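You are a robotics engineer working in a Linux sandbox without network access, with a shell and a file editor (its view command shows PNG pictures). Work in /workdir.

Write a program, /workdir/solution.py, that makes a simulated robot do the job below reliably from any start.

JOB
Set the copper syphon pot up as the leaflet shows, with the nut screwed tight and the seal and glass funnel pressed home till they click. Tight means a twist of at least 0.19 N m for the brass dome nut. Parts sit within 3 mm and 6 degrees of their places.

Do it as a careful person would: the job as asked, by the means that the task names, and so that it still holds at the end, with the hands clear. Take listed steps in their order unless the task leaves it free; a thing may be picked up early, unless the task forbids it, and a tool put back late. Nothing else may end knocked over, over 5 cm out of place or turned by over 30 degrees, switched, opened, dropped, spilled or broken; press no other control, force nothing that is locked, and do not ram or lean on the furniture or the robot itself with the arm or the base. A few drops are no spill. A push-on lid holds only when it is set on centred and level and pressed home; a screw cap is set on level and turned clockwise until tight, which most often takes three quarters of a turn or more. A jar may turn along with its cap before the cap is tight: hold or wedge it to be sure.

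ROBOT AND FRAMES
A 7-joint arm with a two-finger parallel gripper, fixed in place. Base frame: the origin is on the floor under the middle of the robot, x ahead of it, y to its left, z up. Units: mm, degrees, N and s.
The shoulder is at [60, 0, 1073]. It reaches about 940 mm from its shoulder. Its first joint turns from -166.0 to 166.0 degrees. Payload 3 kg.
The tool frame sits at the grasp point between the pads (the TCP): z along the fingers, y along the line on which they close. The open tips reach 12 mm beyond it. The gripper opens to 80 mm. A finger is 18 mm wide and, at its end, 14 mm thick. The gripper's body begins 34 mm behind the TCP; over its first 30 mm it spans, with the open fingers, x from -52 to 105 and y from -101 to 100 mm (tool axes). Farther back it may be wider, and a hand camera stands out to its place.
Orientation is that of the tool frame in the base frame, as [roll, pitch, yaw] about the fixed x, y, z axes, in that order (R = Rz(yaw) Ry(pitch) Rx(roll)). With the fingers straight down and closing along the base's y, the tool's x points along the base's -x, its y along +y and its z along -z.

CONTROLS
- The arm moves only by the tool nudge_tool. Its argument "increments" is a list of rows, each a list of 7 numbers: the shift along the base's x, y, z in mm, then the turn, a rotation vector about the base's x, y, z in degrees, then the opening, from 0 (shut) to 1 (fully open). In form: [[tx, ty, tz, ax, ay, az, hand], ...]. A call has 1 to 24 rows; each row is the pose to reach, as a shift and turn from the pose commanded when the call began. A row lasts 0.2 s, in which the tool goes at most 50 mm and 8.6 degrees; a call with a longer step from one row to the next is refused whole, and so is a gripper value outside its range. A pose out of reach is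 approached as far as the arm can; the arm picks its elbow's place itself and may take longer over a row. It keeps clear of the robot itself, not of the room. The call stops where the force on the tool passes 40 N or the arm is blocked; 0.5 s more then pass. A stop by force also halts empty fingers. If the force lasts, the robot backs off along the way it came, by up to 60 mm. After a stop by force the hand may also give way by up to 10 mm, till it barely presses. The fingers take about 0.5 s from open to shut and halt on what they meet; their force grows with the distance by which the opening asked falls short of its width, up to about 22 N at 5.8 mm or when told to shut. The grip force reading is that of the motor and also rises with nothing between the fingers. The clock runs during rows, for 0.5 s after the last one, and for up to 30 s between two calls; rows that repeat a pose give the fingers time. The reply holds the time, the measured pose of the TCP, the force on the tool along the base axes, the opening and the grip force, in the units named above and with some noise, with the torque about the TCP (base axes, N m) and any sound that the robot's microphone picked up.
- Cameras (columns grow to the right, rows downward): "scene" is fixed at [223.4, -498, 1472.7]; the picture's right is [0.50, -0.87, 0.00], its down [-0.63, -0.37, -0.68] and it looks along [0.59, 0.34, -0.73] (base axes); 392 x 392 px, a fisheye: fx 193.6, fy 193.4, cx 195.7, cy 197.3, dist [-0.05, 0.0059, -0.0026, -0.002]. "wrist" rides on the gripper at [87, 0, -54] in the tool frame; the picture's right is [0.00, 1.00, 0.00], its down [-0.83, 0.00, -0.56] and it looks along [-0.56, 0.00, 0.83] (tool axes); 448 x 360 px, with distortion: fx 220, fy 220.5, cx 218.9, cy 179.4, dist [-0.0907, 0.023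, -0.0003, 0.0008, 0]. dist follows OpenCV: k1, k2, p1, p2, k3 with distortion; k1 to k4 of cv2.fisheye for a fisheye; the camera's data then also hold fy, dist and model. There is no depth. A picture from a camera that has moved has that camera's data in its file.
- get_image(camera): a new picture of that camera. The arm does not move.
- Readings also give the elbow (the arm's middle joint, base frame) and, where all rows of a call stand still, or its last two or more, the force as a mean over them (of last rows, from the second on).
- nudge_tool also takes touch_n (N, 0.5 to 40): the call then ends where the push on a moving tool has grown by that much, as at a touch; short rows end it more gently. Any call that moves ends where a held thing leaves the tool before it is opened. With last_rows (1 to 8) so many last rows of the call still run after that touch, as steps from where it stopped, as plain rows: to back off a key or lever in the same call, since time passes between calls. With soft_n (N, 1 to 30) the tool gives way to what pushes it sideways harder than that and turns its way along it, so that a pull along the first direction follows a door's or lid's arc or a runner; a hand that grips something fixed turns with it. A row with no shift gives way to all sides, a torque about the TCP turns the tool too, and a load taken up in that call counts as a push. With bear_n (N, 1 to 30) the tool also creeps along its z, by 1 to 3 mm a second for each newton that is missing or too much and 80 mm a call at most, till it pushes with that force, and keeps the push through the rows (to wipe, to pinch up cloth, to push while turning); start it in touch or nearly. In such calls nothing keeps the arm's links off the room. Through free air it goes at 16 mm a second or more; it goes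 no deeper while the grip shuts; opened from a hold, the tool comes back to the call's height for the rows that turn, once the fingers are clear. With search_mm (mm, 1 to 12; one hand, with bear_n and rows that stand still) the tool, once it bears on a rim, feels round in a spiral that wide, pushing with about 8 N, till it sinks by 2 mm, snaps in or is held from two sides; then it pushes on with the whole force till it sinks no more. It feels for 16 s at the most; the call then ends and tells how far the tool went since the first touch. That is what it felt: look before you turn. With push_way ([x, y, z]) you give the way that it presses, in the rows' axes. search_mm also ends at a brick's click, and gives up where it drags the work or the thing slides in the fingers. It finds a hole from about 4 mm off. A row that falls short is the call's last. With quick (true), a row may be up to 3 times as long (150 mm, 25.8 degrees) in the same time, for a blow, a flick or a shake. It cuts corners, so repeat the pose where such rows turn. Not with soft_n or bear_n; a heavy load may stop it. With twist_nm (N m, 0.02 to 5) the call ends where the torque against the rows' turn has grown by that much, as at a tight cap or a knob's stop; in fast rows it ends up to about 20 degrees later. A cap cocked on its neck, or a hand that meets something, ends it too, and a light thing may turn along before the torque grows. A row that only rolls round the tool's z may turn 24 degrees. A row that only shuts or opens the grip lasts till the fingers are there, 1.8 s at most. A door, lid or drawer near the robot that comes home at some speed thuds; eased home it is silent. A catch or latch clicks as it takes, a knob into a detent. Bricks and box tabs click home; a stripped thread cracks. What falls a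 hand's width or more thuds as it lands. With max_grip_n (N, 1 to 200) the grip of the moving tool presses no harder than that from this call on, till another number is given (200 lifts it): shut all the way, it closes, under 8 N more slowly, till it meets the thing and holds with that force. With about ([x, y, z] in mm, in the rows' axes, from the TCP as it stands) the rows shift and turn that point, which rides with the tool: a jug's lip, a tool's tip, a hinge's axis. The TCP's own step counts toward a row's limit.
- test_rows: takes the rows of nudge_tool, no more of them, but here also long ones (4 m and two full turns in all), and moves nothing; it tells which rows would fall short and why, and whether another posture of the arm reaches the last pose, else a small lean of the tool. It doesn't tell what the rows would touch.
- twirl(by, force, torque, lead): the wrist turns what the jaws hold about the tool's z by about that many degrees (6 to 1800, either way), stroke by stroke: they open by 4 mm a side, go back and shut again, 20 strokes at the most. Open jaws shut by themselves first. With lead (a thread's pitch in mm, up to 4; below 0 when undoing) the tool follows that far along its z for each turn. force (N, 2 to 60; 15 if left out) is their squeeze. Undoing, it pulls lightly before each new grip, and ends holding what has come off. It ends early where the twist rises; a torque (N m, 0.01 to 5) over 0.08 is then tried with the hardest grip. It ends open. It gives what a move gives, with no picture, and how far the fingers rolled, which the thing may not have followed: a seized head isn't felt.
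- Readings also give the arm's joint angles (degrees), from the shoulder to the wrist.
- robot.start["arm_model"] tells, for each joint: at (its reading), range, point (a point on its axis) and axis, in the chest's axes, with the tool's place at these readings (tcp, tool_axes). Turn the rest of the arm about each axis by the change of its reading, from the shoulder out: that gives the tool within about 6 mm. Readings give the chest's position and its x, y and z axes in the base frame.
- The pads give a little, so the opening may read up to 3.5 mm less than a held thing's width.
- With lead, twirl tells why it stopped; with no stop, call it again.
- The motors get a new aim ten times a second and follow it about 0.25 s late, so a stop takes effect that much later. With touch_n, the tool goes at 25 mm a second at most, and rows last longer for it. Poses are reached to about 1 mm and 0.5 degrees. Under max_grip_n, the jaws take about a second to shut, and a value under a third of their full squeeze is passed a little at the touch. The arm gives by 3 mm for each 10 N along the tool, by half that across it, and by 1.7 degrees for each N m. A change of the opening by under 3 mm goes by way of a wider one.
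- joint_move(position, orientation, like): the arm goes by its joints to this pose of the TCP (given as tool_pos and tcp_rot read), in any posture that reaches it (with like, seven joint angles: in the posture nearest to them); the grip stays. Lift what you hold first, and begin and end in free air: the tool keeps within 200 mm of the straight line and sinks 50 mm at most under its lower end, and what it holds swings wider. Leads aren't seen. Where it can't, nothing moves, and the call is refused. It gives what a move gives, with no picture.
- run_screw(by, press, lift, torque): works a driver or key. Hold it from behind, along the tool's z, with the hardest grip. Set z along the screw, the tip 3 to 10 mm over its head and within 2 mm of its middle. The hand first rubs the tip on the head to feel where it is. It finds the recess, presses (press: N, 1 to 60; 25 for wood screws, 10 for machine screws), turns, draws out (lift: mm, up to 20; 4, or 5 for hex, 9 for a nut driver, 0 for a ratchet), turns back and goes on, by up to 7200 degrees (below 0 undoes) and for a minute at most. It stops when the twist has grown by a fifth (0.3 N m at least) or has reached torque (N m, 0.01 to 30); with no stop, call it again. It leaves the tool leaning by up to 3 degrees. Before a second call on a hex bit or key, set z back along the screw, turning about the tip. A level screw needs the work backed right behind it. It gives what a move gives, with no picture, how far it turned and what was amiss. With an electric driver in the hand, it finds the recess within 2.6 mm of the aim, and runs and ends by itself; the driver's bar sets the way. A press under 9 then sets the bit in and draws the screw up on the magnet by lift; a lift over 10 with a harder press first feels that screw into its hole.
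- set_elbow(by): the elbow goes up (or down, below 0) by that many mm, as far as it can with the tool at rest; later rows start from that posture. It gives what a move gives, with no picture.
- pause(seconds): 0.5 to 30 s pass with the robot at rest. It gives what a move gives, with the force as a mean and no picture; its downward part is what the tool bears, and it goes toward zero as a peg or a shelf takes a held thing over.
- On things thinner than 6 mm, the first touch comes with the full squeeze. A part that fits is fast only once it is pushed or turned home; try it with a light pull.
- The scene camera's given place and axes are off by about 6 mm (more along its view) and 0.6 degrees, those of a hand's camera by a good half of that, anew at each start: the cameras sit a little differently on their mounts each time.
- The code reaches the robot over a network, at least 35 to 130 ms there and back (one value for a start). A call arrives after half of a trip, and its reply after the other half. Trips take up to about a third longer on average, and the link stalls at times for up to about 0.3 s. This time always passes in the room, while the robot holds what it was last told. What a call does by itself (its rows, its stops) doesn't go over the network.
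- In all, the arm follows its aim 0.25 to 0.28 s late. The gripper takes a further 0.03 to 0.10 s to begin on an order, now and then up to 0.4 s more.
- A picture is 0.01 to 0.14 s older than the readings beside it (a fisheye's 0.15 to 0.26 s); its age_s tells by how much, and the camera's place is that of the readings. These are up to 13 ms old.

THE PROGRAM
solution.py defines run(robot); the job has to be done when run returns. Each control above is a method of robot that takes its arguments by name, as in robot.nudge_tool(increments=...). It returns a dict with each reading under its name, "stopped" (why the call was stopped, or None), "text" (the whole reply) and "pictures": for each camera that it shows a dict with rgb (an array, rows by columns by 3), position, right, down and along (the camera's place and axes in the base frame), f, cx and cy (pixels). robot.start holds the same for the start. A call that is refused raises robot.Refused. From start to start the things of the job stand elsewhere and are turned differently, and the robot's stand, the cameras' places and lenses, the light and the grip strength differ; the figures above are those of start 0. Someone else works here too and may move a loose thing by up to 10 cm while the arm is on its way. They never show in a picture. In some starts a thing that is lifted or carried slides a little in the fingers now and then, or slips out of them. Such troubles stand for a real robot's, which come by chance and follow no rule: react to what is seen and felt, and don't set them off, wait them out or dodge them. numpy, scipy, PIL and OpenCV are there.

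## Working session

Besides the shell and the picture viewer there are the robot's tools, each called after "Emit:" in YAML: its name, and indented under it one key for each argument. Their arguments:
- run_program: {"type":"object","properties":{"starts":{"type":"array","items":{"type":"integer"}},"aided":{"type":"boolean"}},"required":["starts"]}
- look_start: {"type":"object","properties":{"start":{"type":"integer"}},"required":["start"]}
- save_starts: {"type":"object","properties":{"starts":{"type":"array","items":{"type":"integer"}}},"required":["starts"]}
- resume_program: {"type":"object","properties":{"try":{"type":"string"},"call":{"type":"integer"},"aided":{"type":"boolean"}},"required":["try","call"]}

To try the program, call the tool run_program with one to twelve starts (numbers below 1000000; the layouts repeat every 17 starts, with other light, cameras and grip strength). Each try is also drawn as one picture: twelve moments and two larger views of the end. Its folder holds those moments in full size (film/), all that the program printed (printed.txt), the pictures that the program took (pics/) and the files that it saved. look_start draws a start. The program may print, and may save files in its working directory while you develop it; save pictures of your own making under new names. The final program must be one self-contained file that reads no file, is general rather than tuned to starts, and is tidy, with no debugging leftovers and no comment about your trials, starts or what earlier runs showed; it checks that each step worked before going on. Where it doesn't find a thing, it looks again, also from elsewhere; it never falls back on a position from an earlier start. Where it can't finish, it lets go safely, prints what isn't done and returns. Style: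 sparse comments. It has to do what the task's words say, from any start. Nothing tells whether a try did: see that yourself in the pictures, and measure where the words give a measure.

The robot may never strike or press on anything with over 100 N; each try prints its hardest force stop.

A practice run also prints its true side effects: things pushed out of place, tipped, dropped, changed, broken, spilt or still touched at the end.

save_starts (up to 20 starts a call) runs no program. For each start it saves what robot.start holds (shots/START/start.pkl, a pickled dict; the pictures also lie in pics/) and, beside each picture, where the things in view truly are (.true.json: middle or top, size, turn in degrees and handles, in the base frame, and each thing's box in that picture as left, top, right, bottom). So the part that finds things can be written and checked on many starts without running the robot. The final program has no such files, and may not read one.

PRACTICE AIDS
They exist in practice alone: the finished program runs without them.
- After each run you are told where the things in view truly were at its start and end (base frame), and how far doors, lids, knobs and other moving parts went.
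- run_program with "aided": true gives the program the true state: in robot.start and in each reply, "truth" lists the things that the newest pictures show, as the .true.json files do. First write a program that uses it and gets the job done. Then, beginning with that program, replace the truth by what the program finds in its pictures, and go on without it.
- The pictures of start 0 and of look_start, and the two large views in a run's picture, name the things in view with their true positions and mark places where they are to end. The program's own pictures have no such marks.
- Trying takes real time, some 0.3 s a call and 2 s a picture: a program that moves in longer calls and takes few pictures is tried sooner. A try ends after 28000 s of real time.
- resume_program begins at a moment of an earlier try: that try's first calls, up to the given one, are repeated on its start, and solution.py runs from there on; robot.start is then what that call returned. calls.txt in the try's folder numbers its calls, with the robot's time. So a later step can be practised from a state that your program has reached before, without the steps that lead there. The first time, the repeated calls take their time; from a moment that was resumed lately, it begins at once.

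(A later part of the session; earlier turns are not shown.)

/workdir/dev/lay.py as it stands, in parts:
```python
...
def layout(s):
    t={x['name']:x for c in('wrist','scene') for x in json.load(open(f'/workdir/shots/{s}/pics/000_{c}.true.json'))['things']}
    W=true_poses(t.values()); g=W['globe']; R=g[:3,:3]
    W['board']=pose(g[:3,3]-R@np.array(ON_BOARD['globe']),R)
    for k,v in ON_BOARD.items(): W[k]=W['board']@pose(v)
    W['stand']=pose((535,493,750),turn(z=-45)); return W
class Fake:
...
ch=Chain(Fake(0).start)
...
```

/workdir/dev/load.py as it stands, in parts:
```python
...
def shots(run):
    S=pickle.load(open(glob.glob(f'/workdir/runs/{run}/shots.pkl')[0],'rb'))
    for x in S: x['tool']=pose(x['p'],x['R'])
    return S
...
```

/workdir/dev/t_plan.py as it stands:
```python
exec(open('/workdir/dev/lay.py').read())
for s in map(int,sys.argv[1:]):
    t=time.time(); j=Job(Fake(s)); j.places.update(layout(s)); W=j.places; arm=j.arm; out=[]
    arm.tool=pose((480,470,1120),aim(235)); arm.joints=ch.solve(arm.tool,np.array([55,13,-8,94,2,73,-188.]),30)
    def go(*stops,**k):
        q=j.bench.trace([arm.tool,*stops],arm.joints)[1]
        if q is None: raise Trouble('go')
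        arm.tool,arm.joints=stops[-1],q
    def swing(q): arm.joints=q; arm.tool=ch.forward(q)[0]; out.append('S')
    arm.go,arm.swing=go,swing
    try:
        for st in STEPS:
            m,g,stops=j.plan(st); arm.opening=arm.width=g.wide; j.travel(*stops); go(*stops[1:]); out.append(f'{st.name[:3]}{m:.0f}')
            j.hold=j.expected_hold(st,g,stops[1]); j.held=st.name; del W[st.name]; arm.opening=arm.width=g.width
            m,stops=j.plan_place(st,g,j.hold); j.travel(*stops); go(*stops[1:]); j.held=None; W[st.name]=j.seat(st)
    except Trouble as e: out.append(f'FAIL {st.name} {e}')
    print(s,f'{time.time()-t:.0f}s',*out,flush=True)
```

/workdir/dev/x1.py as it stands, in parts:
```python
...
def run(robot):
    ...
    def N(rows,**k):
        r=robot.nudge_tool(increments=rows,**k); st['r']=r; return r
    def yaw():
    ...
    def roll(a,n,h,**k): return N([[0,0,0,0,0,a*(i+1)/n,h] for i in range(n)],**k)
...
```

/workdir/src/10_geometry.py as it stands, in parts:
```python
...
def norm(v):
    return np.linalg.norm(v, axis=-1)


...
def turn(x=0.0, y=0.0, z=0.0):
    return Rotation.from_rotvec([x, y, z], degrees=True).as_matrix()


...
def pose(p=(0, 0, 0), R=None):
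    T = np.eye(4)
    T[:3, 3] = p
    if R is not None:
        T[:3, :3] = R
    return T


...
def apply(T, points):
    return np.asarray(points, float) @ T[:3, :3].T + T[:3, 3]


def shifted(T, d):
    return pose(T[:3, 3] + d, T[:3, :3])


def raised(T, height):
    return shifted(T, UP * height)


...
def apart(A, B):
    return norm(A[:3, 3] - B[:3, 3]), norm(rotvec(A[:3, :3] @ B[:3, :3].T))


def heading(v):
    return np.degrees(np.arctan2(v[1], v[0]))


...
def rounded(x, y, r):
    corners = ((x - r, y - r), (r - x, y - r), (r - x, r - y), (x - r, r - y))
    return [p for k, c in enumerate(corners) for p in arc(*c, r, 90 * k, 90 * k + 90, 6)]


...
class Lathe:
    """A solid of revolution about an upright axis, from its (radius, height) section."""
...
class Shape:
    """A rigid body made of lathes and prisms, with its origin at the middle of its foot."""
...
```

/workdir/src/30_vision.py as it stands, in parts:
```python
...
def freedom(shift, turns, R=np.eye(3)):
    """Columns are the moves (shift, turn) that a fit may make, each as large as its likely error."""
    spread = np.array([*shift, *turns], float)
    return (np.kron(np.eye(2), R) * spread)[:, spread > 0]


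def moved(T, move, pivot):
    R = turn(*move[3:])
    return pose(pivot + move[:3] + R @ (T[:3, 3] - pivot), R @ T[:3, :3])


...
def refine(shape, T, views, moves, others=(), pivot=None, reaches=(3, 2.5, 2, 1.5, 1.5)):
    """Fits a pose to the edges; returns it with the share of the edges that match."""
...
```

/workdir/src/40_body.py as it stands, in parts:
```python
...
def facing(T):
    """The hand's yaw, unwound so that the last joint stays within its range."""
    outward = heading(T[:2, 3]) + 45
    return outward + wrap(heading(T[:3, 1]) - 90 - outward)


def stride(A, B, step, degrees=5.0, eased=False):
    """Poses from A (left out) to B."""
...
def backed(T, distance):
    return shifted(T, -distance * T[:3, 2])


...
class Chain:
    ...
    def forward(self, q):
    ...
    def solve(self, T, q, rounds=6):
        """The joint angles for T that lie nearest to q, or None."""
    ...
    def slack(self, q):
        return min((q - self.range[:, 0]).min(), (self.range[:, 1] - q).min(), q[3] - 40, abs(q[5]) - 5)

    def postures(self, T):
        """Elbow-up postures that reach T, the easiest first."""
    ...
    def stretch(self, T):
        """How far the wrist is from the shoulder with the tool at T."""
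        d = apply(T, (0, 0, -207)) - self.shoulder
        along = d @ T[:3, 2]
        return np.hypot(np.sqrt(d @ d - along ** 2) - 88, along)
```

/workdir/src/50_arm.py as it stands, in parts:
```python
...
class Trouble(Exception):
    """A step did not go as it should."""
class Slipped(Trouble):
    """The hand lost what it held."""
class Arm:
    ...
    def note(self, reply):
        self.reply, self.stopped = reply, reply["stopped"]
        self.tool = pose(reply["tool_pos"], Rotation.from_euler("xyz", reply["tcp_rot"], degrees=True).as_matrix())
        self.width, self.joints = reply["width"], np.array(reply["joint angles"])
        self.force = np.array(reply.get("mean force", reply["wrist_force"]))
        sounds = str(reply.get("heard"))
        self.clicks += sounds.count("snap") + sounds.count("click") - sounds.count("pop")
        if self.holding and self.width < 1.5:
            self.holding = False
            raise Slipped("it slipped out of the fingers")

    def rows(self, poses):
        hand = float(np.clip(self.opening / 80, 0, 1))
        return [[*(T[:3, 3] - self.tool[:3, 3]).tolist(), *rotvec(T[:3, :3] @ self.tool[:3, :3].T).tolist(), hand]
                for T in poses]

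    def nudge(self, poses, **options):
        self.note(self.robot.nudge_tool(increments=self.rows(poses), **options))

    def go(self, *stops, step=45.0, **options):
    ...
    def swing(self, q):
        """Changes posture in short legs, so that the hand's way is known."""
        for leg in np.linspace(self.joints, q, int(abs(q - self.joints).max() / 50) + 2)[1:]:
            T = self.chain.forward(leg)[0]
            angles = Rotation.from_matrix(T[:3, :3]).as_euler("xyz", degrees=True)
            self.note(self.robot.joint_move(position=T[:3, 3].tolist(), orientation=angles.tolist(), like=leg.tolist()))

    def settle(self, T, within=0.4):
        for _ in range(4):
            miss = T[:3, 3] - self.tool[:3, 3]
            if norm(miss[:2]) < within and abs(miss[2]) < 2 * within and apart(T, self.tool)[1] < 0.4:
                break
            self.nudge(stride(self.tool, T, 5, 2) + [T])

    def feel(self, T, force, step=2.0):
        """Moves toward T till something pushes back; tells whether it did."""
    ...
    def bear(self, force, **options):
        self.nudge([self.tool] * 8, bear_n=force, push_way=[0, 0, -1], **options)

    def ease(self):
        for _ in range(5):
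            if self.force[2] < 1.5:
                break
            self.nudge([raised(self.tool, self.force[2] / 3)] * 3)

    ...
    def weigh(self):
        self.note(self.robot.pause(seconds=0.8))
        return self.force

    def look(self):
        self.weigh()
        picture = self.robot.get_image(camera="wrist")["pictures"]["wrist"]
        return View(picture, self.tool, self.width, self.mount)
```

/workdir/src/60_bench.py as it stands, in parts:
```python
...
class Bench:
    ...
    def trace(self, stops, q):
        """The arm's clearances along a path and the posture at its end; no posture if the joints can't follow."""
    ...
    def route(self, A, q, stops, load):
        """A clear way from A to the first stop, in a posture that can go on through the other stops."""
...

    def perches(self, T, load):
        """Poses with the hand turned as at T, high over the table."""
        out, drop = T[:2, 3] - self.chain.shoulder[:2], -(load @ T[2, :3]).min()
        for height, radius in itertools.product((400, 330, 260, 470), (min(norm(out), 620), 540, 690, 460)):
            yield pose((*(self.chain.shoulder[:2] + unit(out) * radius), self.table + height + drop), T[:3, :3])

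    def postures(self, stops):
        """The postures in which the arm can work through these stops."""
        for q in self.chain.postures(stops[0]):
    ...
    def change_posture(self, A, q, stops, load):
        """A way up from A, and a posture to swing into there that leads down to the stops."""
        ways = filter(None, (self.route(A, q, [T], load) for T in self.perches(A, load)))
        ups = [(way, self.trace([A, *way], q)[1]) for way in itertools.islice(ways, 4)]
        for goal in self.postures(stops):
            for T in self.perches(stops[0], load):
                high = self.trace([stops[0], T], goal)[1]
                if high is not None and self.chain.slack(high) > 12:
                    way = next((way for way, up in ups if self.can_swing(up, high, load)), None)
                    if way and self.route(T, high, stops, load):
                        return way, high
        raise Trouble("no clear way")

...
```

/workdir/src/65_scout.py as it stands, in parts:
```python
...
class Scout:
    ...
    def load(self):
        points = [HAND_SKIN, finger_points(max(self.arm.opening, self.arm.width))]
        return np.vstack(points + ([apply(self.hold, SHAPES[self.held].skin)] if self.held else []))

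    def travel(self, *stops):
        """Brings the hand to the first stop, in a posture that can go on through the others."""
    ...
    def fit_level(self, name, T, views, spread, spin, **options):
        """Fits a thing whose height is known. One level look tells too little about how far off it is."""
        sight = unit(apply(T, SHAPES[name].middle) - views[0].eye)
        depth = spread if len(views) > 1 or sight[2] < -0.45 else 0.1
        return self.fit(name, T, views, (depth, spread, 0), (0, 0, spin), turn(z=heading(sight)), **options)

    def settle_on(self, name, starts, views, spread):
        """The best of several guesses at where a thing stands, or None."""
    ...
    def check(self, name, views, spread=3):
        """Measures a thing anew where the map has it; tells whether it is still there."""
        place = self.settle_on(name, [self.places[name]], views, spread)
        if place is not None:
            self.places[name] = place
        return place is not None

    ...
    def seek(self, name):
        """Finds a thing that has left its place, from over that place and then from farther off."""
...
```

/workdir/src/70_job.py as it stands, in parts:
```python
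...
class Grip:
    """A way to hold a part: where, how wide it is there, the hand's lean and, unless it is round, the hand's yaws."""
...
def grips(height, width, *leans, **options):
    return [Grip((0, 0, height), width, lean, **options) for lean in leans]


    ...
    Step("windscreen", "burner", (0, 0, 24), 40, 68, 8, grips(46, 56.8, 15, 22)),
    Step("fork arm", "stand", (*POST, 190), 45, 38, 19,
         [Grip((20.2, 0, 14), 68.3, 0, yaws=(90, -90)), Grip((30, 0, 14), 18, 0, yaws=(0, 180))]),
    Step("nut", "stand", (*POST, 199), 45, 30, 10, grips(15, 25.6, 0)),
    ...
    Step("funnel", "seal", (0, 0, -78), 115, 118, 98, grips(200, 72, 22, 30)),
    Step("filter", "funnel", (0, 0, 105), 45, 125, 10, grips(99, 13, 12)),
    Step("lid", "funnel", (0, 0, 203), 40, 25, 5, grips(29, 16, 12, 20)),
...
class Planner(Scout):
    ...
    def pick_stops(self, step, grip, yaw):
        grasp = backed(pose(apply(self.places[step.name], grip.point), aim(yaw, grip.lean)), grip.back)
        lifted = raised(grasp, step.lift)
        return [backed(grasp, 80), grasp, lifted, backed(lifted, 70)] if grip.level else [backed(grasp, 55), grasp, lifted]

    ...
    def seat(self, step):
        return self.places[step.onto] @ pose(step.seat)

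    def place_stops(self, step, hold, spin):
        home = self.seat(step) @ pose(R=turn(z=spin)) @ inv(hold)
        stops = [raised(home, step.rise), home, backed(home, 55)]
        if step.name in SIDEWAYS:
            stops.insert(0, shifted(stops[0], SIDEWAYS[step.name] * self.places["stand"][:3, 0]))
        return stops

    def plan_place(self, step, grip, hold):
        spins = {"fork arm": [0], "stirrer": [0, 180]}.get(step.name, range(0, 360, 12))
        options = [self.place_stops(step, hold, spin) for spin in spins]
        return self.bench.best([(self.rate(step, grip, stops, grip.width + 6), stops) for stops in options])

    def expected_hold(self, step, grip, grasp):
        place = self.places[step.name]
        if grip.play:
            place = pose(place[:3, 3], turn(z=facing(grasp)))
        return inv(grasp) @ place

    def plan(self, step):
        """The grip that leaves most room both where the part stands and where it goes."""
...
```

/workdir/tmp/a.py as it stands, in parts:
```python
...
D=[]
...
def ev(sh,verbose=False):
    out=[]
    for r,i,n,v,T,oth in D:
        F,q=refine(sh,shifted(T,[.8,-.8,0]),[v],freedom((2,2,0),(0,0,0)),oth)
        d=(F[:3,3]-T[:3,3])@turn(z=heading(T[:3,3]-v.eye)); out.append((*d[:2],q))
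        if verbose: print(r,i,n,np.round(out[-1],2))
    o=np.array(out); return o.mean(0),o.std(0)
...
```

View /workdir/tmp/s.png

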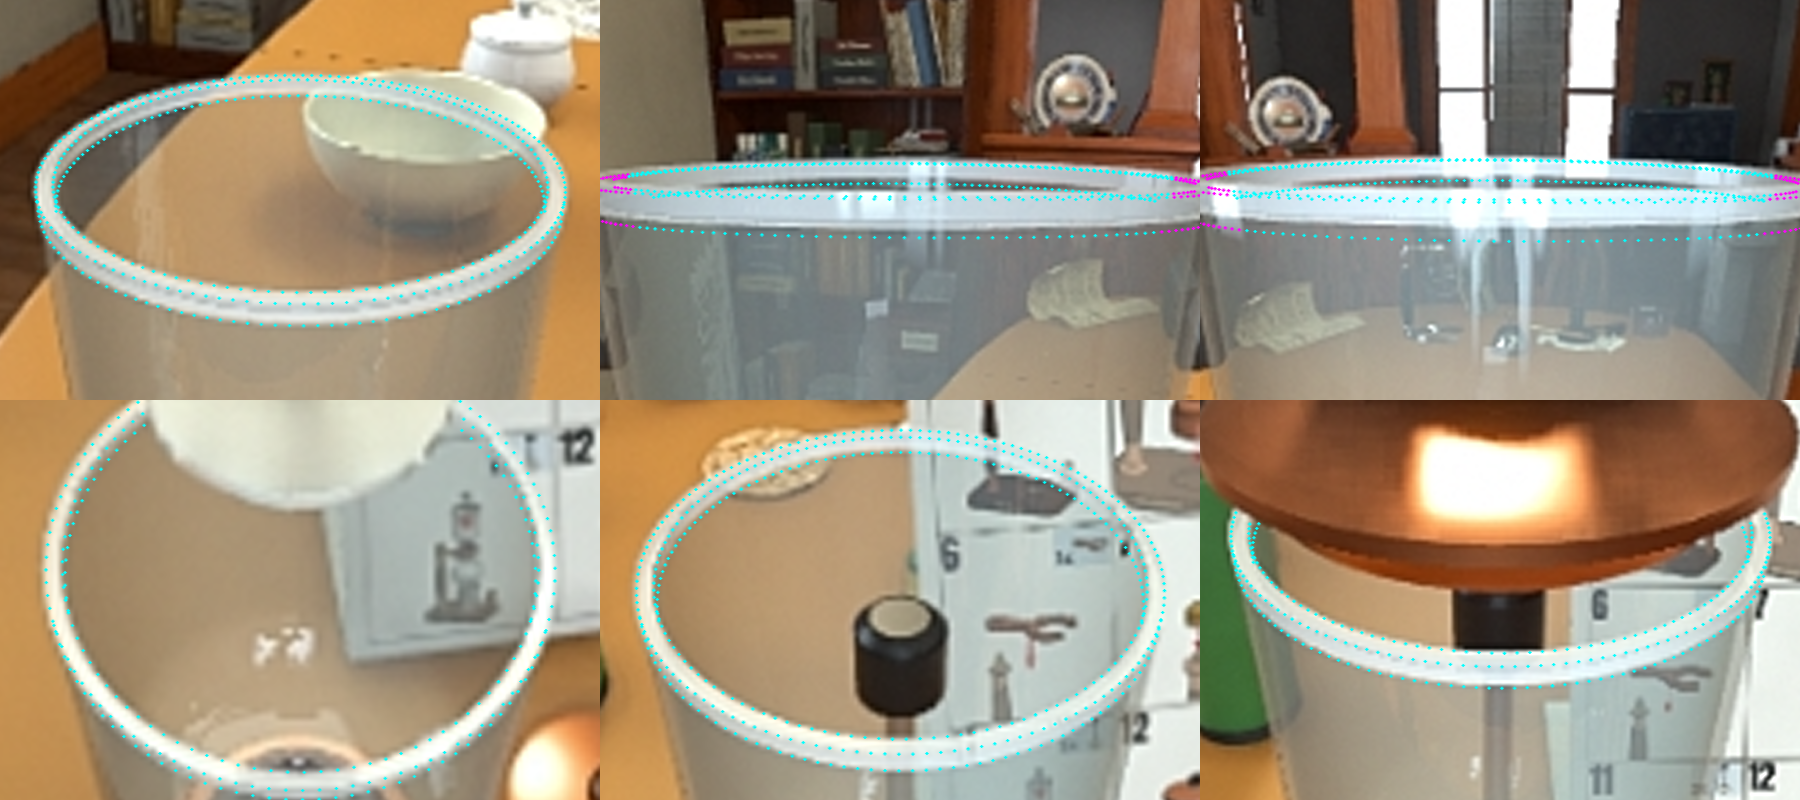

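```bash
cd /workdir && cat > tmp/b.py <<'E'
__name__='x'
exec(open('/workdir/tmp/a.py').read())
def mk2(r=34.7,z=208.9,b=1.35,body=35.9,low=0):
    return Shape(Lathe([(0, 0), (6.7, 0), (6.7, 98), (0, 98)], glass=True),
        *([Lathe([(7, 98), (12.8, 98), (12.8, 107), (7, 107)])] if low else []),
        Lathe([(0, 98), (12.8, 98), (12.8, 107), (22, 110), (30, 116), (34, 124), (body, 135), (body, z-1), (r, z), (33.6, z-1), (33.6, 134),
               (32, 125), (27.5, 118.5), (21, 113), (7, 109),(0,109)], glass=True),
        Lathe(arc(r,z,b,15,345,12)))
def mk3(r=34.7,z=208.9,b=1.35,body=35.9,low=0):
    return Shape(Lathe([(0, 0), (6.7, 0), (6.7, 98), (0, 98)], glass=True),
        Lathe([(7, 98), (12.8, 98), (12.8, 107), (7, 107)]),
        Lathe([(7, 107), (12, 107), (22, 110), (30, 116), (34, 124), (body, 135), (body-.4, z), (34,z),(33.6, 134),
               (32, 125), (27.5, 118.5), (21, 113), (7, 109)], glass=True),
        Lathe(arc(r,z,b,15,345,12)))
def basin(sh,reaches,multi=(0,)):
    out=[]
    for r,i,n,v,T,oth in D[::2]:
        R=turn(z=heading(T[:3,3]-v.eye)); row=[]
        for s in (-3,3):
            F,q=max((refine(sh,shifted(T,R@[s+m,.8,0]),[v],freedom((2,2,0),(0,0,0)),oth,reaches=reaches) for m in multi),key=lambda o:o[1]); row.append(((F[:3,3]-T[:3,3])@R)[0])
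        out.append(row)
    o=np.array(out); return o.mean(0),np.percentile(abs(o),[50,90,100])
if len(sys.argv)<2:
  for k in (dict(),dict(b=1.5),dict(b=1.65),dict(b=1.5,z=208.6),dict(b=1.5,z=209.2),dict(b=1.5,r=34.4),dict(b=1.5,r=35),dict(b=1.5,body=35.6)): print(k,ev(mk3(**k)))
  sh=mk3(b=1.5)
  for re,m in (((3,2.5,2,1.5,1.5),(0,)),((6,4,3,2,1.5),(0,)),((4,3,2,1.5),(-2.5,0,2.5))): print(re,m,basin(sh,re,m))
E
python3 tmp/b.py
```

```text
82
{} (array([-0.28, -0.1 ,  0.39]), array([0.74, 0.36, 0.09]))
{'b': 1.5} (array([-0.19, -0.08,  0.4 ]), array([0.67, 0.35, 0.1 ]))
{'b': 1.65} (array([-0.1 , -0.07,  0.41]), array([0.66, 0.35, 0.1 ]))
{'b': 1.5, 'z': 208.6} (array([ 0.04, -0.1 ,  0.39]), array([0.75, 0.34, 0.1 ]))
{'b': 1.5, 'z': 209.2} (array([-0.37, -0.07,  0.42]), array([0.72, 0.34, 0.1 ]))
{'b': 1.5, 'r': 34.4} (array([-0.44, -0.06,  0.39]), array([0.76, 0.35, 0.09]))
{'b': 1.5, 'r': 35} (array([ 0.06, -0.09,  0.42]), array([0.65, 0.36, 0.11]))
{'b': 1.5, 'body': 35.6} (array([-0.22, -0.13,  0.39]), array([0.67, 0.43, 0.1 ]))
(3, 2.5, 2, 1.5, 1.5) (0,) (array([-0.78,  1.99]), array([1.28, 2.69, 3.54]))
(6, 4, 3, 2, 1.5) (0,) (array([-0.39,  1.37]), array([0.75, 2.49, 5.88]))
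(4, 3, 2, 1.5) (-2.5, 0, 2.5) (array([-0.36,  0.72]), array([0.63, 1.53, 6.61]))
```

```bash
cd /workdir && cat > tmp/c.py <<'E'
sys_argv=__import__('sys').argv; sys_argv.append('x')
exec(open('/workdir/tmp/b.py').read())
D[:]=[d for d in D if d[3].eye[2]>d[4][2,3]+235]
print(len(D))
def mk4(r=35,z=209,b=1.5,h=1.5,body=35.9,sq=0.0,sh=34,k=124):
    a=np.radians(np.arange(15,360,30)); c,s=np.cos(a),np.sin(a); e=1-sq
    ring=list(zip(r+b*np.sign(c)*abs(c)**e,z+h*np.sign(s)*abs(s)**e))
    return Shape(Lathe([(0, 0), (6.7, 0), (6.7, 98), (0, 98)], glass=True),
        Lathe([(0, 98), (12.8, 98), (12.8, 107), (0, 107)]),
        Lathe([(7, 107), (12, 107), (22, 110), (30, 116), (sh, k), (body, 135), (body, z), (34,z),(33.6, 134),
               (32, 125), (27.5, 118.5), (21, 113), (7, 109)], glass=True),
        Lathe(ring))
P=dict(r=35,z=209,b=1.5,h=1.5,body=35.9,sq=0.2); st=dict(r=.25,z=.3,b=.2,h=.2,body=.25,sq=.25)
def sc(P):
    m,s=ev(mk4(**P)); return m[2]-.02*abs(m[0])-.02*s[0],m,s
best=sc(P)
for it in range(2):
    for k in P:
        for sg in (1,-1):
            Q=dict(P); Q[k]+=sg*st[k]; r=sc(Q)
            if r[0]>best[0]: best,P=r,Q; break
    print(P,best,flush=True)
for nm,sh in (('new',mk4(**P)),('old',SHAPES['funnel'])):
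  for re,m in (((3,2.5,2,1.5,1.5),(0,)),((4,3,2,1.5),(-2.5,0,2.5))): print(nm,re,m,basin(sh,re,m))
E
time python3 tmp/c.py
```

```text
82
58
{'r': 35, 'z': 209.3, 'b': 1.5, 'h': 1.7, 'body': 35.9, 'sq': 0.45} (np.float64(0.4828448446441445), array([ 0.04, -0.09,  0.5 ]), array([0.7 , 0.33, 0.11]))
{'r': 35, 'z': 209.3, 'b': 1.3, 'h': 1.7, 'body': 35.9, 'sq': 0.45} (np.float64(0.49202494603057584), array([ 0.02, -0.08,  0.51]), array([0.7 , 0.33, 0.12]))
new (3, 2.5, 2, 1.5, 1.5) (0,) (array([-0.86,  1.63]), array([1.16, 2.56, 3.42]))
new (4, 3, 2, 1.5) (-2.5, 0, 2.5) (array([-0.06,  0.33]), array([0.42, 1.15, 7.46]))
old (3, 2.5, 2, 1.5, 1.5) (0,) (array([-1.55,  1.86]), array([1.9 , 2.6 , 6.52]))
old (4, 3, 2, 1.5) (-2.5, 0, 2.5) (array([-0.23,  0.6 ]), array([0.4 , 1.79, 6.55]))
real	2m11.253s
user	2m8.402s
sys	0m2.249s
```

```bash
cd /workdir && python3 - <<'E'
import pickle,glob,numpy as np
for f in sorted(glob.glob('runs/0*/shots.pkl')):
    S=pickle.load(open(f,'rb')); ev=[]
    for x in S:
        t=x.get('truth',{}).get('stirrer') if isinstance(x.get('truth'),dict) else None
        if t and str(x.get('name')).startswith('stirrer') and 'fresh' in x and t['name'] in x['fresh']:
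            s=x['truth']['stand']; a=np.radians(s['yaw']); n=np.array(s['centre'][:2])+[68*np.cos(a)-36*np.sin(a),68*np.sin(a)+36*np.cos(a)]
            d=t['centre'][:2]-n
            ev.append((x['name'][8:12],int(bool(x.get('held'))),t['tilt'],*((d.round(1).tolist(),t['centre'][2],t['yaw']) if np.linalg.norm(d)<8 else ())))
    if ev: print(f[5:15],ev)
E
sed -n '/stirrer pick/,$p' runs/024_start5/log.txt | sed 's/nudge_tool//; s/stopped in row.*//' | cut -c1-150 | head -30
```

```text
023_start2 [('pick', 0, 0), ('pick', 1, 0), ('plac', 1, 0), ('plac', 1, 0), ('plac', 1, 0, [1.5, -0.4], 888.0, 135.0), ('plac', 0, 0, [0.5, 0.6], 838.0, 135.0)]
023_start6 [('pick', 0, 0), ('pick', 1, 3), ('plac', 1, 3), ('plac', 1, 3), ('plac', 1, 3, [0.5, 0.6], 888.0, -43.0), ('plac', 0, 0, [0.5, -0.4], 838.0, -43.0), ('REGR', 0, 0, [0.5, -0.4], 838.0, -43.0), ('REGR', 0, 0, [0.5, -0.4], 838.0, -43.0), ('pick', 0, 0, [0.5, -0.4], 838.0, -43.0), ('pick', 1, 0, [0.5, -0.4], 838.0, -44.0), ('plac', 1, 0, [0.5, -0.4], 878.0, -45.0), ('plac', 1, 0), ('plac', 1, 0, [-1.5, 1.6], 887.0, -47.0), ('plac', 0, 0, [0.5, -0.4], 838.0, -47.0)]
023_start8 [('pick', 0, 0), ('pick', 1, 4), ('plac', 1, 4), ('plac', 1, 5), ('plac', 1, 5, [-1.9, 2.3], 887.0, 135.0), ('plac', 1, 4), ('plac', 1, 4), ('plac', 1, 4, [-2.9, 3.3], 887.0, 135.0), ('plac', 0, 0, [0.1, -0.7], 838.0, 136.0)]
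024_start5 [('pick', 0, 0), ('pick', 0, 0), ('pick', 1, 4), ('plac', 1, 4), ('plac', 1, 2, [-0.5, 0.6], 886.0, -46.0), ('plac', 0, 0, [-0.5, -0.4], 838.0, -46.0)]
024_start7 [('pick', 0, 0), ('pick', 1, 4), ('plac', 1, 3), ('plac', 1, 4, [2.5, -2.4], 888.0, -45.0), ('plac', 1, 4, [3.5, -2.4], 852.0, -45.0), ('plac', 0, 0, [-0.5, 0.6], 838.0, -45.0)]
024_start8 [('pick', 0, 0), ('pick', 1, 3), ('plac', 1, 3), ('plac', 1, 4, [-0.5, 1.6], 887.0, 135.0), ('plac', 1, 3, [-1.5, 1.6], 877.0, 134.0), ('plac', 0, 0, [0.5, -0.4], 838.0, 133.0), ('REGR', 0, 0, [0.5, -0.4], 838.0, 133.0), ('REGR', 0, 0, [0.5, -0.4], 838.0, 133.0), ('pick', 0, 0, [0.5, -0.4], 838.0, 133.0), ('pick', 1, 0, [0.5, 0.6], 838.0, 139.0), ('plac', 1, 1), ('plac', 1, 1, [0.5, 0.6], 887.0, 134.0), ('plac', 0, 0, [-0.5, 0.6], 838.0, 133.0)]
[256] == stirrer pick t 581.90
[259]   shot 41
[260] see stirrer err [-2.3, 4.6, 0.0] tilt 0.0/0 yaw -23.3/-24.0 q 0.69
[262]   shot 42
[263] see stirrer err [-2.2, 5.4, 0.0] tilt 0.0/0 yaw -22.7/-24.0 q 0.73
[276]   shot 43
[278] picked 3.80 lean 40 yaw 111.90 q 0.62
[278] == stirrer place t 619.40
[281]   shot 44
[282] hold err [0.6, -0.4, 0.5] tilt 2.4/4 yaw 134.9/-46.0 [80.0, -0.0, 97.6] q 0.49 0.51 0.50 0.49 0.59 0.54 0.50
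[282] stand [534.9, 493.5] err [-0.1, 0.5, 2.6] tilt 0.0/0 yaw -44.8/-45.0 q 0.60
[287]   shot 45
[288] hold err [0.7, -0.2, 0.4] tilt 0.5/2 yaw 135.0/-46.0 [80.0, -0.0, 97.6] q 0.53 0.53 0.49 0.49 0.54 0.57 0.50
[288] stand [534.7, 493.3] err [-0.3, 0.3, 2.6] tilt 0.0/0 yaw -44.8/-45.0 q 0.67
[291]     {'touch_n': 3} [612.6, 466.1, 894.6] F [0.3, 1.2, 0.4] w 4.00 
[291] depth 0.55 off [-0.4, -0.3]
[291] depth after 0.55
[291] release 0.55
[294]   shot 46
[295] stand [534.8, 493.3] err [-0.2, 0.3, 2.6] tilt 0.0/0 yaw -44.8/-45.0 q 0.65
[295] placed err [-0.1, 0.6, -0.0] tilt 0.0/0 yaw -46.1/-46.0 off seat [-0.6, -0.4, 0.0] q 0.63
[296] real 550.14 cpu 99.02
```

```bash
cd /workdir && python3 - <<'E'
import re
def sub(f,a,b):
    s=open(f).read(); assert s.count(a)==1,(f,a,s.count(a)); open(f,'w').write(s.replace(a,b))
sub('src/20_parts.py','''        Lathe([(7, 98), (12.8, 98), (12.8, 107), (7, 107)]),
        Lathe([(7, 107), (12, 107), (22, 110), (30, 116), (34, 124), (35.9, 135), (35.9, 210.3), (33.6, 210.3), (33.6, 134),
               (32, 125), (27.5, 118.5), (21, 113), (7, 109)], glass=True)),''','''        Lathe([(0, 98), (12.8, 98), (12.8, 107), (0, 107)]),
        Lathe([(7, 107), (12, 107), (22, 110), (30, 116), (34, 124), (35.9, 135), (35.9, 209.3), (34, 209.3), (33.6, 134),
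               (32, 125), (27.5, 118.5), (21, 113), (7, 109)], glass=True),
        Lathe(np.add(rounded(1.3, 1.65, 0.9), (35, 209.3)))),''')
# perches
sub('src/60_bench.py','''    def perches(self, T, load):
        """Poses with the hand turned as at T, high over the table."""''','''    def perches(self, T, q, load):
        """Poses high over the table: with the hand turned as at T, then with the whole arm raised from posture q."""''')
sub('src/60_bench.py','''self.table + height + drop), T[:3, :3])
''','''self.table + height + drop), T[:3, :3])
        for rise in (22, 30, 15, 38):
            yield self.chain.forward(q - rise * np.eye(7)[1])[0]
''')
sub('src/60_bench.py','self.perches(A, load)','self.perches(A, q, load)')
sub('src/60_bench.py','self.perches(stops[0], load)','self.perches(stops[0], goal, load)')
# arm
sub('src/50_arm.py','''        if self.holding and self.width < 1.5:
            self.holding = False
            raise Slipped("it slipped out of the fingers")
''','''        if self.holding and (self.width < 1.5 or "left the tool" in self.stopped):
            self.holding = False
            raise Slipped("it slipped out of the fingers")

    def call(self, control, **arguments):
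        try:
            self.note(getattr(self.robot, control)(**arguments))
        except self.robot.Refused as refusal:
            raise Trouble(f"the robot refused a move: {refusal}") from refusal
''')
sub('src/50_arm.py','reply, reply["stopped"]','reply, reply["stopped"] or ""')
sub('src/50_arm.py','self.note(self.robot.nudge_tool(increments=self.rows(poses), **options))','self.call("nudge_tool", increments=self.rows(poses), **options)')
sub('src/50_arm.py','self.note(self.robot.joint_move(position=T[:3, 3].tolist(), orientation=angles.tolist(), like=leg.tolist()))','self.call("joint_move", position=T[:3, 3].tolist(), orientation=angles.tolist(), like=leg.tolist())')
sub('src/50_arm.py','self.note(self.robot.pause(seconds=0.8))','self.call("pause", seconds=0.8)')
sub('src/50_arm.py','''    def settle(self, T, within=0.4):
        for _ in range(4):
            miss = T[:3, 3] - self.tool[:3, 3]
            if norm(miss[:2]) < within and abs(miss[2]) < 2 * within and apart(T, self.tool)[1] < 0.4:
                break
            self.nudge(stride(self.tool, T, 5, 2) + [T])
''','''    def settle(self, T, within=0.45):
        for _ in range(4):
            miss = T[:3, 3] - self.tool[:3, 3]
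            if norm(miss[:2]) < within and abs(miss[2]) < 1.5 * within and apart(T, self.tool)[1] < 0.4:
                break
            goal = shifted(T, -miss * min(0.4, 0.35 / max(norm(miss), 0.1)))  # Small moves overshoot.
            self.go(goal, step=8)
''')
sub('src/70_job.py','Grip((20.2, 0, 14), 68.3, 0, yaws=(90, -90)), Grip((30, 0, 14), 18, 0, yaws=(0, 180))','Grip((20.2, 0, 12.8), 68.3, 0, yaws=(90, -90)), Grip((30, 0, 12.8), 18, 0, yaws=(0, 180))')
sub('src/70_job.py','grips(99, 13, 12)','grips(96.5, 13, 12)')
E
grep -n "weigh" src/*.py; (python3 dev/t_plan.py 9 3 > tmp/p1.txt 2>&1 & python3 dev/t_plan.py 4 0 > tmp/p2.txt 2>&1; wait; cat tmp/p1.txt tmp/p2.txt)
```

```text
src/30_vision.py:27:        for weights in ((0.58, 0.58, 0.58), (1.4, -1.4, 0), (0.6, 0.6, -1.2)):
src/30_vision.py:28:            x, y = gx @ np.float32(weights), gy @ np.float32(weights)
src/30_vision.py:83:        """For each point, the offset in pixels to the picture's edge along its normal, and a weight."""
src/30_vision.py:125:                offset, weight = view.nearest_edges(P[keep], normals[keep], reach)
src/30_vision.py:128:                w.append(weight)
src/30_vision.py:135:            weight = 0.5 * w / (1 + ((r - J @ x) / scale) ** 2)
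src/30_vision.py:136:            x = np.linalg.solve((J.T * weight) @ J + np.eye(len(x)), (J.T * weight) @ r - gone)
src/35_calibration.py:24:    offset, weight = view.nearest_edges(P, normals, reach)
src/35_calibration.py:25:    return np.c_[slopes(view, P, normals, view.eye) @ np.kron(np.eye(2), view.camera[:3, :3]), offset][weight > 0.5]
src/50_arm.py:98:    def weigh(self):
src/50_arm.py:103:        self.weigh()
9 17s bur16 S FAIL wick holder no clear way
3 64s bur16 wic10 S S snu17 win17 for18 nut18 glo18 sea18 fun17 fil15 lid18 sti9
4 62s bur16 S wic10 S snu17 win17 for18 nut18 glo15 sea18 fun18 fil15 lid18 sti11
0 70s bur16 wic8 S S snu17 win17 for18 nut17 glo14 sea18 fun18 fil15 lid18 sti9
```

```bash
cd /workdir && sed -i 's/            self.go(goal, step=8)/            self.nudge(stride(self.tool, goal, 5, 2) + [goal])/' src/50_arm.py && cat > tmp/a.py <<'E'
exec(open('/workdir/dev/lay.py').read())
j=Job(Fake(9)); W=j.places; W.update(layout(9)); b=j.bench; arm=j.arm
W['burner']=j.seat(STEPS[0]); st=STEPS[1]
m,g,stops=j.plan(st); print(m,g.lean,[T[:3,3].round() for T in stops],facing(stops[0])); arm.opening=arm.width=g.wide; load=j.load()
for goal in b.postures(stops):
    print('goal',goal.round(),b.trace(stops,goal)[1].round())
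    for T in list(b.perches(stops[0],goal,load))[-4:]:
        gaps,high=b.trace([stops[0],T],goal); print(T[:3,3].round(),T[:3,2].round(2),None if high is None else (high.round(),round(ch.slack(high)),b.route(T,high,stops,load) is not None),round(ch.stretch(T)),round(b.gap(apply(T,load))))
arm.tool=pose((480,470,1120),aim(235)); arm.joints=ch.solve(arm.tool,np.array([55,13,-8,94,2,73,-188.]),30)
def go(*stops,**k):
    q=j.bench.trace([arm.tool,*stops],arm.joints)[1]
    arm.tool,arm.joints=stops[-1],q; print('go',arm.tool[:3,3].round(),q.round())
def swing(q): arm.joints=q; arm.tool=ch.forward(q)[0]; print('swing',q.round())
arm.go,arm.swing=go,swing
j.travel(*stops); go(*stops[1:])
j.hold=j.expected_hold(st,g,stops[1]); j.held=st.name; del W[st.name]; arm.opening=arm.width=g.width
m,stops=j.plan_place(st,g,j.hold); load=j.load(); print('place',m,stops[0][:3,3].round(),facing(stops[0]),[q.round() for q in b.postures(stops)])
for T in list(b.perches(arm.tool,arm.joints,load)):
    w=b.route(arm.tool,arm.joints,[T],load); print(T[:3,3].round(),w and b.trace([arm.tool,*w],arm.joints)[1].round())
j.travel(*stops)
E
python3 tmp/a.py 2>&1 | tail -40
```

```text
7.84321185720766 -60 [array([382., 649., 827.]), array([406., 714., 787.]), array([406., 714., 809.]), array([385., 657., 844.])] 250.17221429543986
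goal [103.  54. -42. 101. 156.  31.  53.] [103.  53. -42. 100. 153.  29.  54.]
[ 371.  699. 1054.] [ 0.26  0.95 -0.19] (array([107.,  34., -47., 101., 156.,  32.,  56.]), 8, True) 545 57
[ 371.  696. 1139.] [ 0.26  0.96 -0.07] (array([109.,  27., -49., 101., 156.,  32.,  56.]), 8, True) 545 60
[372. 692. 980.] [ 0.27  0.92 -0.3 ] (array([106.,  41., -45., 101., 156.,  32.,  55.]), 8, True) 545 35
[ 375.  681. 1222.] [0.26 0.96 0.05] (array([111.,  19., -51., 101., 156.,  32.,  56.]), 8, False) 545 60
Traceback (most recent call last):
  File "/workdir/tmp/a.py", line 15, in <module>
    j.travel(*stops); go(*stops[1:])
    ~~~~~~~~^^^^^^^^
  File "/workdir/src/65_scout.py", line 32, in travel
    way, posture = bench.change_posture(arm.tool, arm.joints, stops, load)
                   ~~~~~~~~~~~~~~~~~~~~^^^^^^^^^^^^^^^^^^^^^^^^^^^^^^^^^^^
  File "/workdir/src/60_bench.py", line 126, in change_posture
    raise Trouble("no clear way")
Trouble: no clear way
```

```bash
cd /workdir && sed -i 's/self.chain.slack(high) > 12/self.chain.slack(high) > min(12, self.chain.slack(goal) - 2)/' src/60_bench.py && python3 tmp/a.py 2>&1 | tail -36
```

```text
7.84321185720766 -60 [array([382., 649., 827.]), array([406., 714., 787.]), array([406., 714., 809.]), array([385., 657., 844.])] 250.17221429543986
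goal [103.  54. -42. 101. 156.  31.  53.] [103.  53. -42. 100. 153.  29.  54.]
[ 371.  699. 1054.] [ 0.26  0.95 -0.19] (array([107.,  34., -47., 101., 156.,  32.,  56.]), 8, True) 545 57
[ 371.  696. 1139.] [ 0.26  0.96 -0.07] (array([109.,  27., -49., 101., 156.,  32.,  56.]), 8, True) 545 60
[372. 692. 980.] [ 0.27  0.92 -0.3 ] (array([106.,  41., -45., 101., 156.,  32.,  55.]), 8, True) 545 35
[ 375.  681. 1222.] [0.26 0.96 0.05] (array([111.,  19., -51., 101., 156.,  32.,  56.]), 8, False) 545 60
go [ 473.  462. 1162.] [  55.   11.   -8.   92.    1.   78. -188.]
swing [121.  12. -55. 123. 142.  13.  44.]
go [382. 649. 827.] [104.  55. -43. 101. 156.  31.  53.]
go [385. 657. 844.] [103.  53. -43. 100. 153.  29.  55.]
place 17.659876314376945 [546. 477. 848.] 238.17221429543983 [array([ 48.,  35.,  -4., 110., 151.,  27.,  22.]), array([ 39.,  35.,   5., 109., 152.,  25.,  15.]), array([ 55.,  35., -12., 110., 150.,  29.,  27.]), array([ 26.,  37.,  18., 107., 155.,  22.,   5.]), array([ 71.,  38., -28., 112., 149.,  34.,  37.]), array([ 86.,  45., -44., 113., 149.,  39.,  48.])]
[ 335.  556. 1181.] None
[ 300.  484. 1181.] None
[ 366.  618. 1181.] None
[ 264.  412. 1181.] None
[ 335.  556. 1111.] None
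[ 300.  484. 1111.] None
[ 366.  618. 1111.] None
[ 264.  412. 1111.] None
[ 335.  556. 1041.] [122.  11. -55. 123. 141.  12.  44.]
[ 300.  484. 1041.] None
[ 366.  618. 1041.] [111.  24. -47. 111. 129.  15.  64.]
[ 264.  412. 1041.] None
[ 335.  556. 1251.] None
[ 300.  484. 1251.] None
[ 366.  618. 1251.] None
[ 264.  412. 1251.] None
[ 375.  700. 1073.] [107.  33. -47. 100. 153.  30.  58.]
[ 377.  694. 1158.] [110.  26. -51. 100. 153.  31.  59.]
[376. 696. 998.] [106.  40. -46. 100. 153.  30.  57.]
[ 381.  677. 1241.] None
go [546. 477. 848.] [ 93.  50. -51. 114. 150.  43.  55.]
```

```bash
cd /workdir && cat > src/80_run.py <<'E'


# ---------------------------------------------------------------- the job

PITCH = 1.25
TIGHT, AMPLE = 0.22, 0.33  # N m; the first leaves a margin for the sensor's noise


class Job(Planner):
    def __init__(self, robot):
        super().__init__(robot)
        self.done, self.way_out = [], []
        self.grip = self.origin = self.lost_at = None

    def pick(self, step):
        arm, name = self.arm, step.name
        for _ in range(5):
            _, self.grip, stops = self.plan(step)
            if stops is None:
                raise Trouble("there is no room to take hold")
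            arm.opening, before = self.grip.wide, self.places[name]
            self.travel(*stops)
            if not self.check(name, [arm.look()]):
                self.seek(name)
            elif apart(before, self.places[name])[0] < 4:
                break
        else:
            raise Trouble("it does not stay in its place")
        grip = self.grip
        ready, grasp, *away = self.pick_stops(step, grip, facing(stops[1]))
        arm.settle(ready)
        self.way_out = [ready]
        if arm.feel(backed(grasp, 3), 4, 5):
            raise Trouble("the open hand met something")
        arm.settle(grasp)
        arm.grip(0)
        if abs(arm.width - grip.width + 0.7) > 3:
            raise Trouble("the fingers did not close on it")
        self.hold = self.expected_hold(step, grip, arm.tool)
        self.hold[1, 3] = self.expected_hold(step, grip, grasp)[1, 3]
        self.held, self.origin, arm.holding = name, self.places.pop(name), True
        view = arm.look()
        self.hold = inv(view.tool) @ self.fit_level(name, view.tool @ self.hold, [view], 0.7, 1)[0]
        self.way_out = []
        arm.go(*away, step=12)

    def measure_hold(self, view):
        """Follows a part that has slid or swung between the pads."""
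        T = view.tool @ self.hold
        options = dict(R=turn(z=facing(view.tool)), pivot=apply(inv(self.hold), (0, 0, self.grip.back)))
        share = self.fit(self.held, T, [view], (0.1, 0.1, 0.1), (0.1, 0.1, 0.1), reaches=(1.5, 1.5), **options)[1]
        for shift, turns in (((0.05, 0.15, 3), (0, 0, 0)), ((0.3, 0.3, 3), (0.7, 4, 1))):
            fits = [self.fit(self.held, raised(T, -slide), [view], shift, turns, reaches=(6, 4, 3, 2, 1.5), **options)
                    for slide in (0, 4, 8)]
            best, best_share = max(fits, key=lambda option: option[1])
            if best_share > max(1.13 * share + 0.02, 0.25):
                self.hold, share = inv(view.tool) @ best, best_share

    def carry_along(self, before):
        """The stand is loose on the table, and what is built on it goes along."""
        for name in self.done:
            self.places[name] = self.places["stand"] @ inv(before) @ self.places[name]

    def follow(self, name, view):
        """Measures a part of the pot anew, and tells how well it shows."""
        before = self.places[name]
        after, share = self.fit_level(name, before, [view], 1, 0.7, reaches=(5, 3, 2, 1.5))
        if share > SURE:
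            self.places[name] = after
            if name == "stand":
                self.carry_along(before)
        return share

    def line_up(self, step, spin):
        view = self.arm.look()
        self.measure_hold(view)
        if max(self.follow(name, view) for name in dict.fromkeys(("stand", step.onto))) < 0.2:
            raise Trouble("the stand is not where it was")
        return self.place_stops(step, self.hold, spin)[:-1]

    def shortfall(self, step):
        """How far the held part is above its seat."""
        return (self.arm.tool @ self.hold)[2, 3] - self.seat(step)[2, 3]

    def place(self, step):
        arm = self.arm
        stops = self.plan_place(step, self.grip, self.hold)[1]
        if stops is None:
            raise Trouble("there is no room to set it in")
        spin = heading((inv(self.seat(step)) @ stops[-2] @ self.hold)[:3, 0])
        self.travel(*stops)
        *above, home = self.line_up(step, spin)
        self.way_out = above[::-1]
        mouth = min(step.rise, step.entry + 7)
        if len(above) > 1 or step.rise - mouth > 15:
            arm.settle(above[0], 0.8)
            if arm.feel(above[-1], 4, 5) or arm.feel(raised(home, mouth), 3, 5):
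                raise Trouble("it met something on the way in")
            home = self.line_up(step, spin)[-1]
        arm.settle(raised(home, mouth))
        arm.feel(raised(home, -8), *(GENTLY if step.onto == "funnel" else (3, 2)))
        {"nut": self.screw, "seal": self.press, "funnel": self.press}.get(step.name, self.rest)(step)
        self.release(step)

    def reach_depth(self, step, depth):
        arm = self.arm
        if self.shortfall(step) > depth - 1:
            self.measure_hold(arm.look())
        if step.onto == "funnel":
            above = raised(arm.tool, 3)
            for shift in ((-1.5, 0, 0), (1.5, 0, 0), (0, 1.5, 0), (0, -1.5, 0), (-3, 0, 0), (3, 0, 0)):
                if self.shortfall(step) > depth:
                    arm.go(raised(arm.tool, 3), step=2)
                    arm.settle(shifted(above, turn(z=facing(above)) @ shift))
                    arm.feel(raised(arm.tool, -self.shortfall(step) - 5), *GENTLY)
        else:
            if self.shortfall(step) > depth - 0.7:
                arm.bear(3)
            if self.shortfall(step) > depth:
                arm.bear(6, search_mm=3)
        if self.shortfall(step) > depth:
            raise Trouble("it does not go in")

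    def rest(self, step):
        self.reach_depth(step, 2)
        if step.onto == "funnel":
            self.click_home()
        if step.name == "globe":  # It has some play in the fork, and belongs over the flame.
            miss = (self.places["burner"] - self.arm.tool @ self.hold)[:3, 3] * [1, 1, 0]
            self.arm.nudge([shifted(self.arm.tool, miss * min(0.5, 1.2 / norm(miss)))] * 2)

    def press(self, step):
        self.reach_depth(step, 9)
        self.click_home(step.name)

    def click_home(self, *more):
        """Presses till the seal and the funnel have clicked, giving way to what holds the part askew."""
        arm, wanted = self.arm, len({"seal", "funnel"} & {*self.done, *more})
        for force in (5, 5, 5, 7, 7, 7, 10, 10, 13):
            if arm.clicks >= wanted:
                return
            arm.bear(force)
            if arm.clicks < wanted:
                twist = np.array(arm.reply["moment"]) * [1, 1, 0]
                foot = (arm.tool @ self.hold)[:3, 3] + UP * {"seal": 11, "funnel": 98}.get(self.held, 0)
                move = np.r_[np.clip(arm.force[:2] / 3, -0.5, 0.5), 0, np.clip(8 * twist, -0.8, 0.8)]
                arm.nudge([raised(moved(arm.tool, move, foot), force / 4)] * 2)
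        if arm.clicks < wanted:
            raise Trouble("it does not click home")

    def screw(self, step):
        arm = self.arm
        self.reach_depth(step, 8.7)
        arm.bear(5)
        arm.roll(-120, 8, bear_n=6)
        arm.ease()
        seated = arm.tool[:3, 3] - UP * self.shortfall(step)
        self.held, self.places["nut"], self.way_out, arm.holding = None, self.seat(step), [], False
        for _ in range(4):
            arm.call("twirl", by=1000, force=20, torque=TIGHT, lead=PITCH)
            arm.opening = max(arm.width, self.grip.wide)
            if arm.stopped:
                break
            arm.settle(pose((*seated[:2], max(arm.tool[2, 3], seated[2] + 2)), arm.tool[:3, :3]))
        if not any(self.stroke(seated, TIGHT) for _ in range(12)):
            raise Failure("the nut does not get tight")
        any(self.stroke(seated, AMPLE) for _ in range(3))

    def stroke(self, seated, twist):
        """Turns the nut on with the hardest grip; tells whether it withstood this twist."""
        arm = self.arm
        arm.grip(self.grip.wide)
        start = pose(seated, aim(facing(arm.tool) + arm.joints[6] + 10))
        arm.go(start)
        arm.settle(start)
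        arm.grip(0)
        if abs(arm.width - self.grip.width) > 3.5:
            raise Trouble("it is not on the post")
        arm.roll(-72, 24, twist_nm=twist)
        return "torque" in arm.stopped

    def let_go(self, name, place):
        arm = self.arm
        arm.ease()
        self.held, self.places[name], self.way_out, arm.holding = None, place, [], False
        arm.grip(min(80, self.grip.width + 8))
        arm.go(backed(arm.tool, 55), step=15)

    def resting(self, step):
        """Where a part is once it is let go: the fork arm droops till the nut holds it."""
        seat = self.seat(step)
        return seat @ moved(np.eye(4), (0, 0, 0, 0, 16, 0), np.array([12.8, 0, 0])) if step.name == "fork arm" else seat

    def sits(self, step, views):
        place = self.settle_on(step.name, [self.resting(step)], views, 1.5)
        if place is None or apart(place, self.resting(step))[0] > 3 or apart(place, self.resting(step))[1] > 6:
            return False
        self.places[step.name] = place
        return True

    def release(self, step):
        name = step.name
        self.let_go(name, self.resting(step))
        view = self.arm.look()
        self.follow("stand", view)
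        if name == "nut":
            level = self.places["stand"] @ pose((*POST, 190))
            self.places["fork arm"] = self.fit("fork arm", level, [view], (0.3, 0.3, 0), (0, 0, 2), pivot=np.zeros(3))[0]
        self.places[name] = self.resting(step)
        if not self.sits(step, [view]) and name not in FASTENED:
            raise Trouble("it does not sit in its place")

    def put_back(self, step):
        arm, home = self.arm, self.origin @ inv(self.hold)
        lifted = raised(home, step.lift)
        self.travel(*[backed(lifted, 70)] * self.grip.level, lifted, home, backed(home, 55))
        arm.go(lifted, step=12)
        arm.settle(lifted)
        arm.feel(raised(home, -8), 3)
        self.let_go(step.name, self.origin)

    def back_out(self):
        if not self.held and self.grip:
            self.arm.grip(max(self.arm.opening, self.grip.wide))
        way, self.way_out = self.way_out, []
        if way:
            self.arm.go(*way, step=12)

    def regroup(self, step, attempt):
        """Gets clear and looks again; tells whether the part turns out to be in its place."""
        name = step.name
        self.back_out()
        if self.held and attempt == 3:
            self.put_back(step)
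        if self.held:
            if attempt > 1 or "stand" in self.lost_at:
                before = self.places["stand"]
                self.seek("stand")
                self.carry_along(before)
            return False
        self.seek(name, self.lost_at)
        return name not in FASTENED and apart(self.places[name], self.resting(step))[0] < 3

    def do(self, step):
        for attempt in range(6):
            try:
                if not (attempt and self.regroup(step, attempt)):
                    if not self.held:
                        self.pick(step)
                    self.place(step)
                self.done.append(step.name)
                return
            except Trouble as trouble:
                print(f"{step.name}: {trouble}")
        raise Failure(f"the {step.name} would not go in its place")
E
```

```text
(no output)
```

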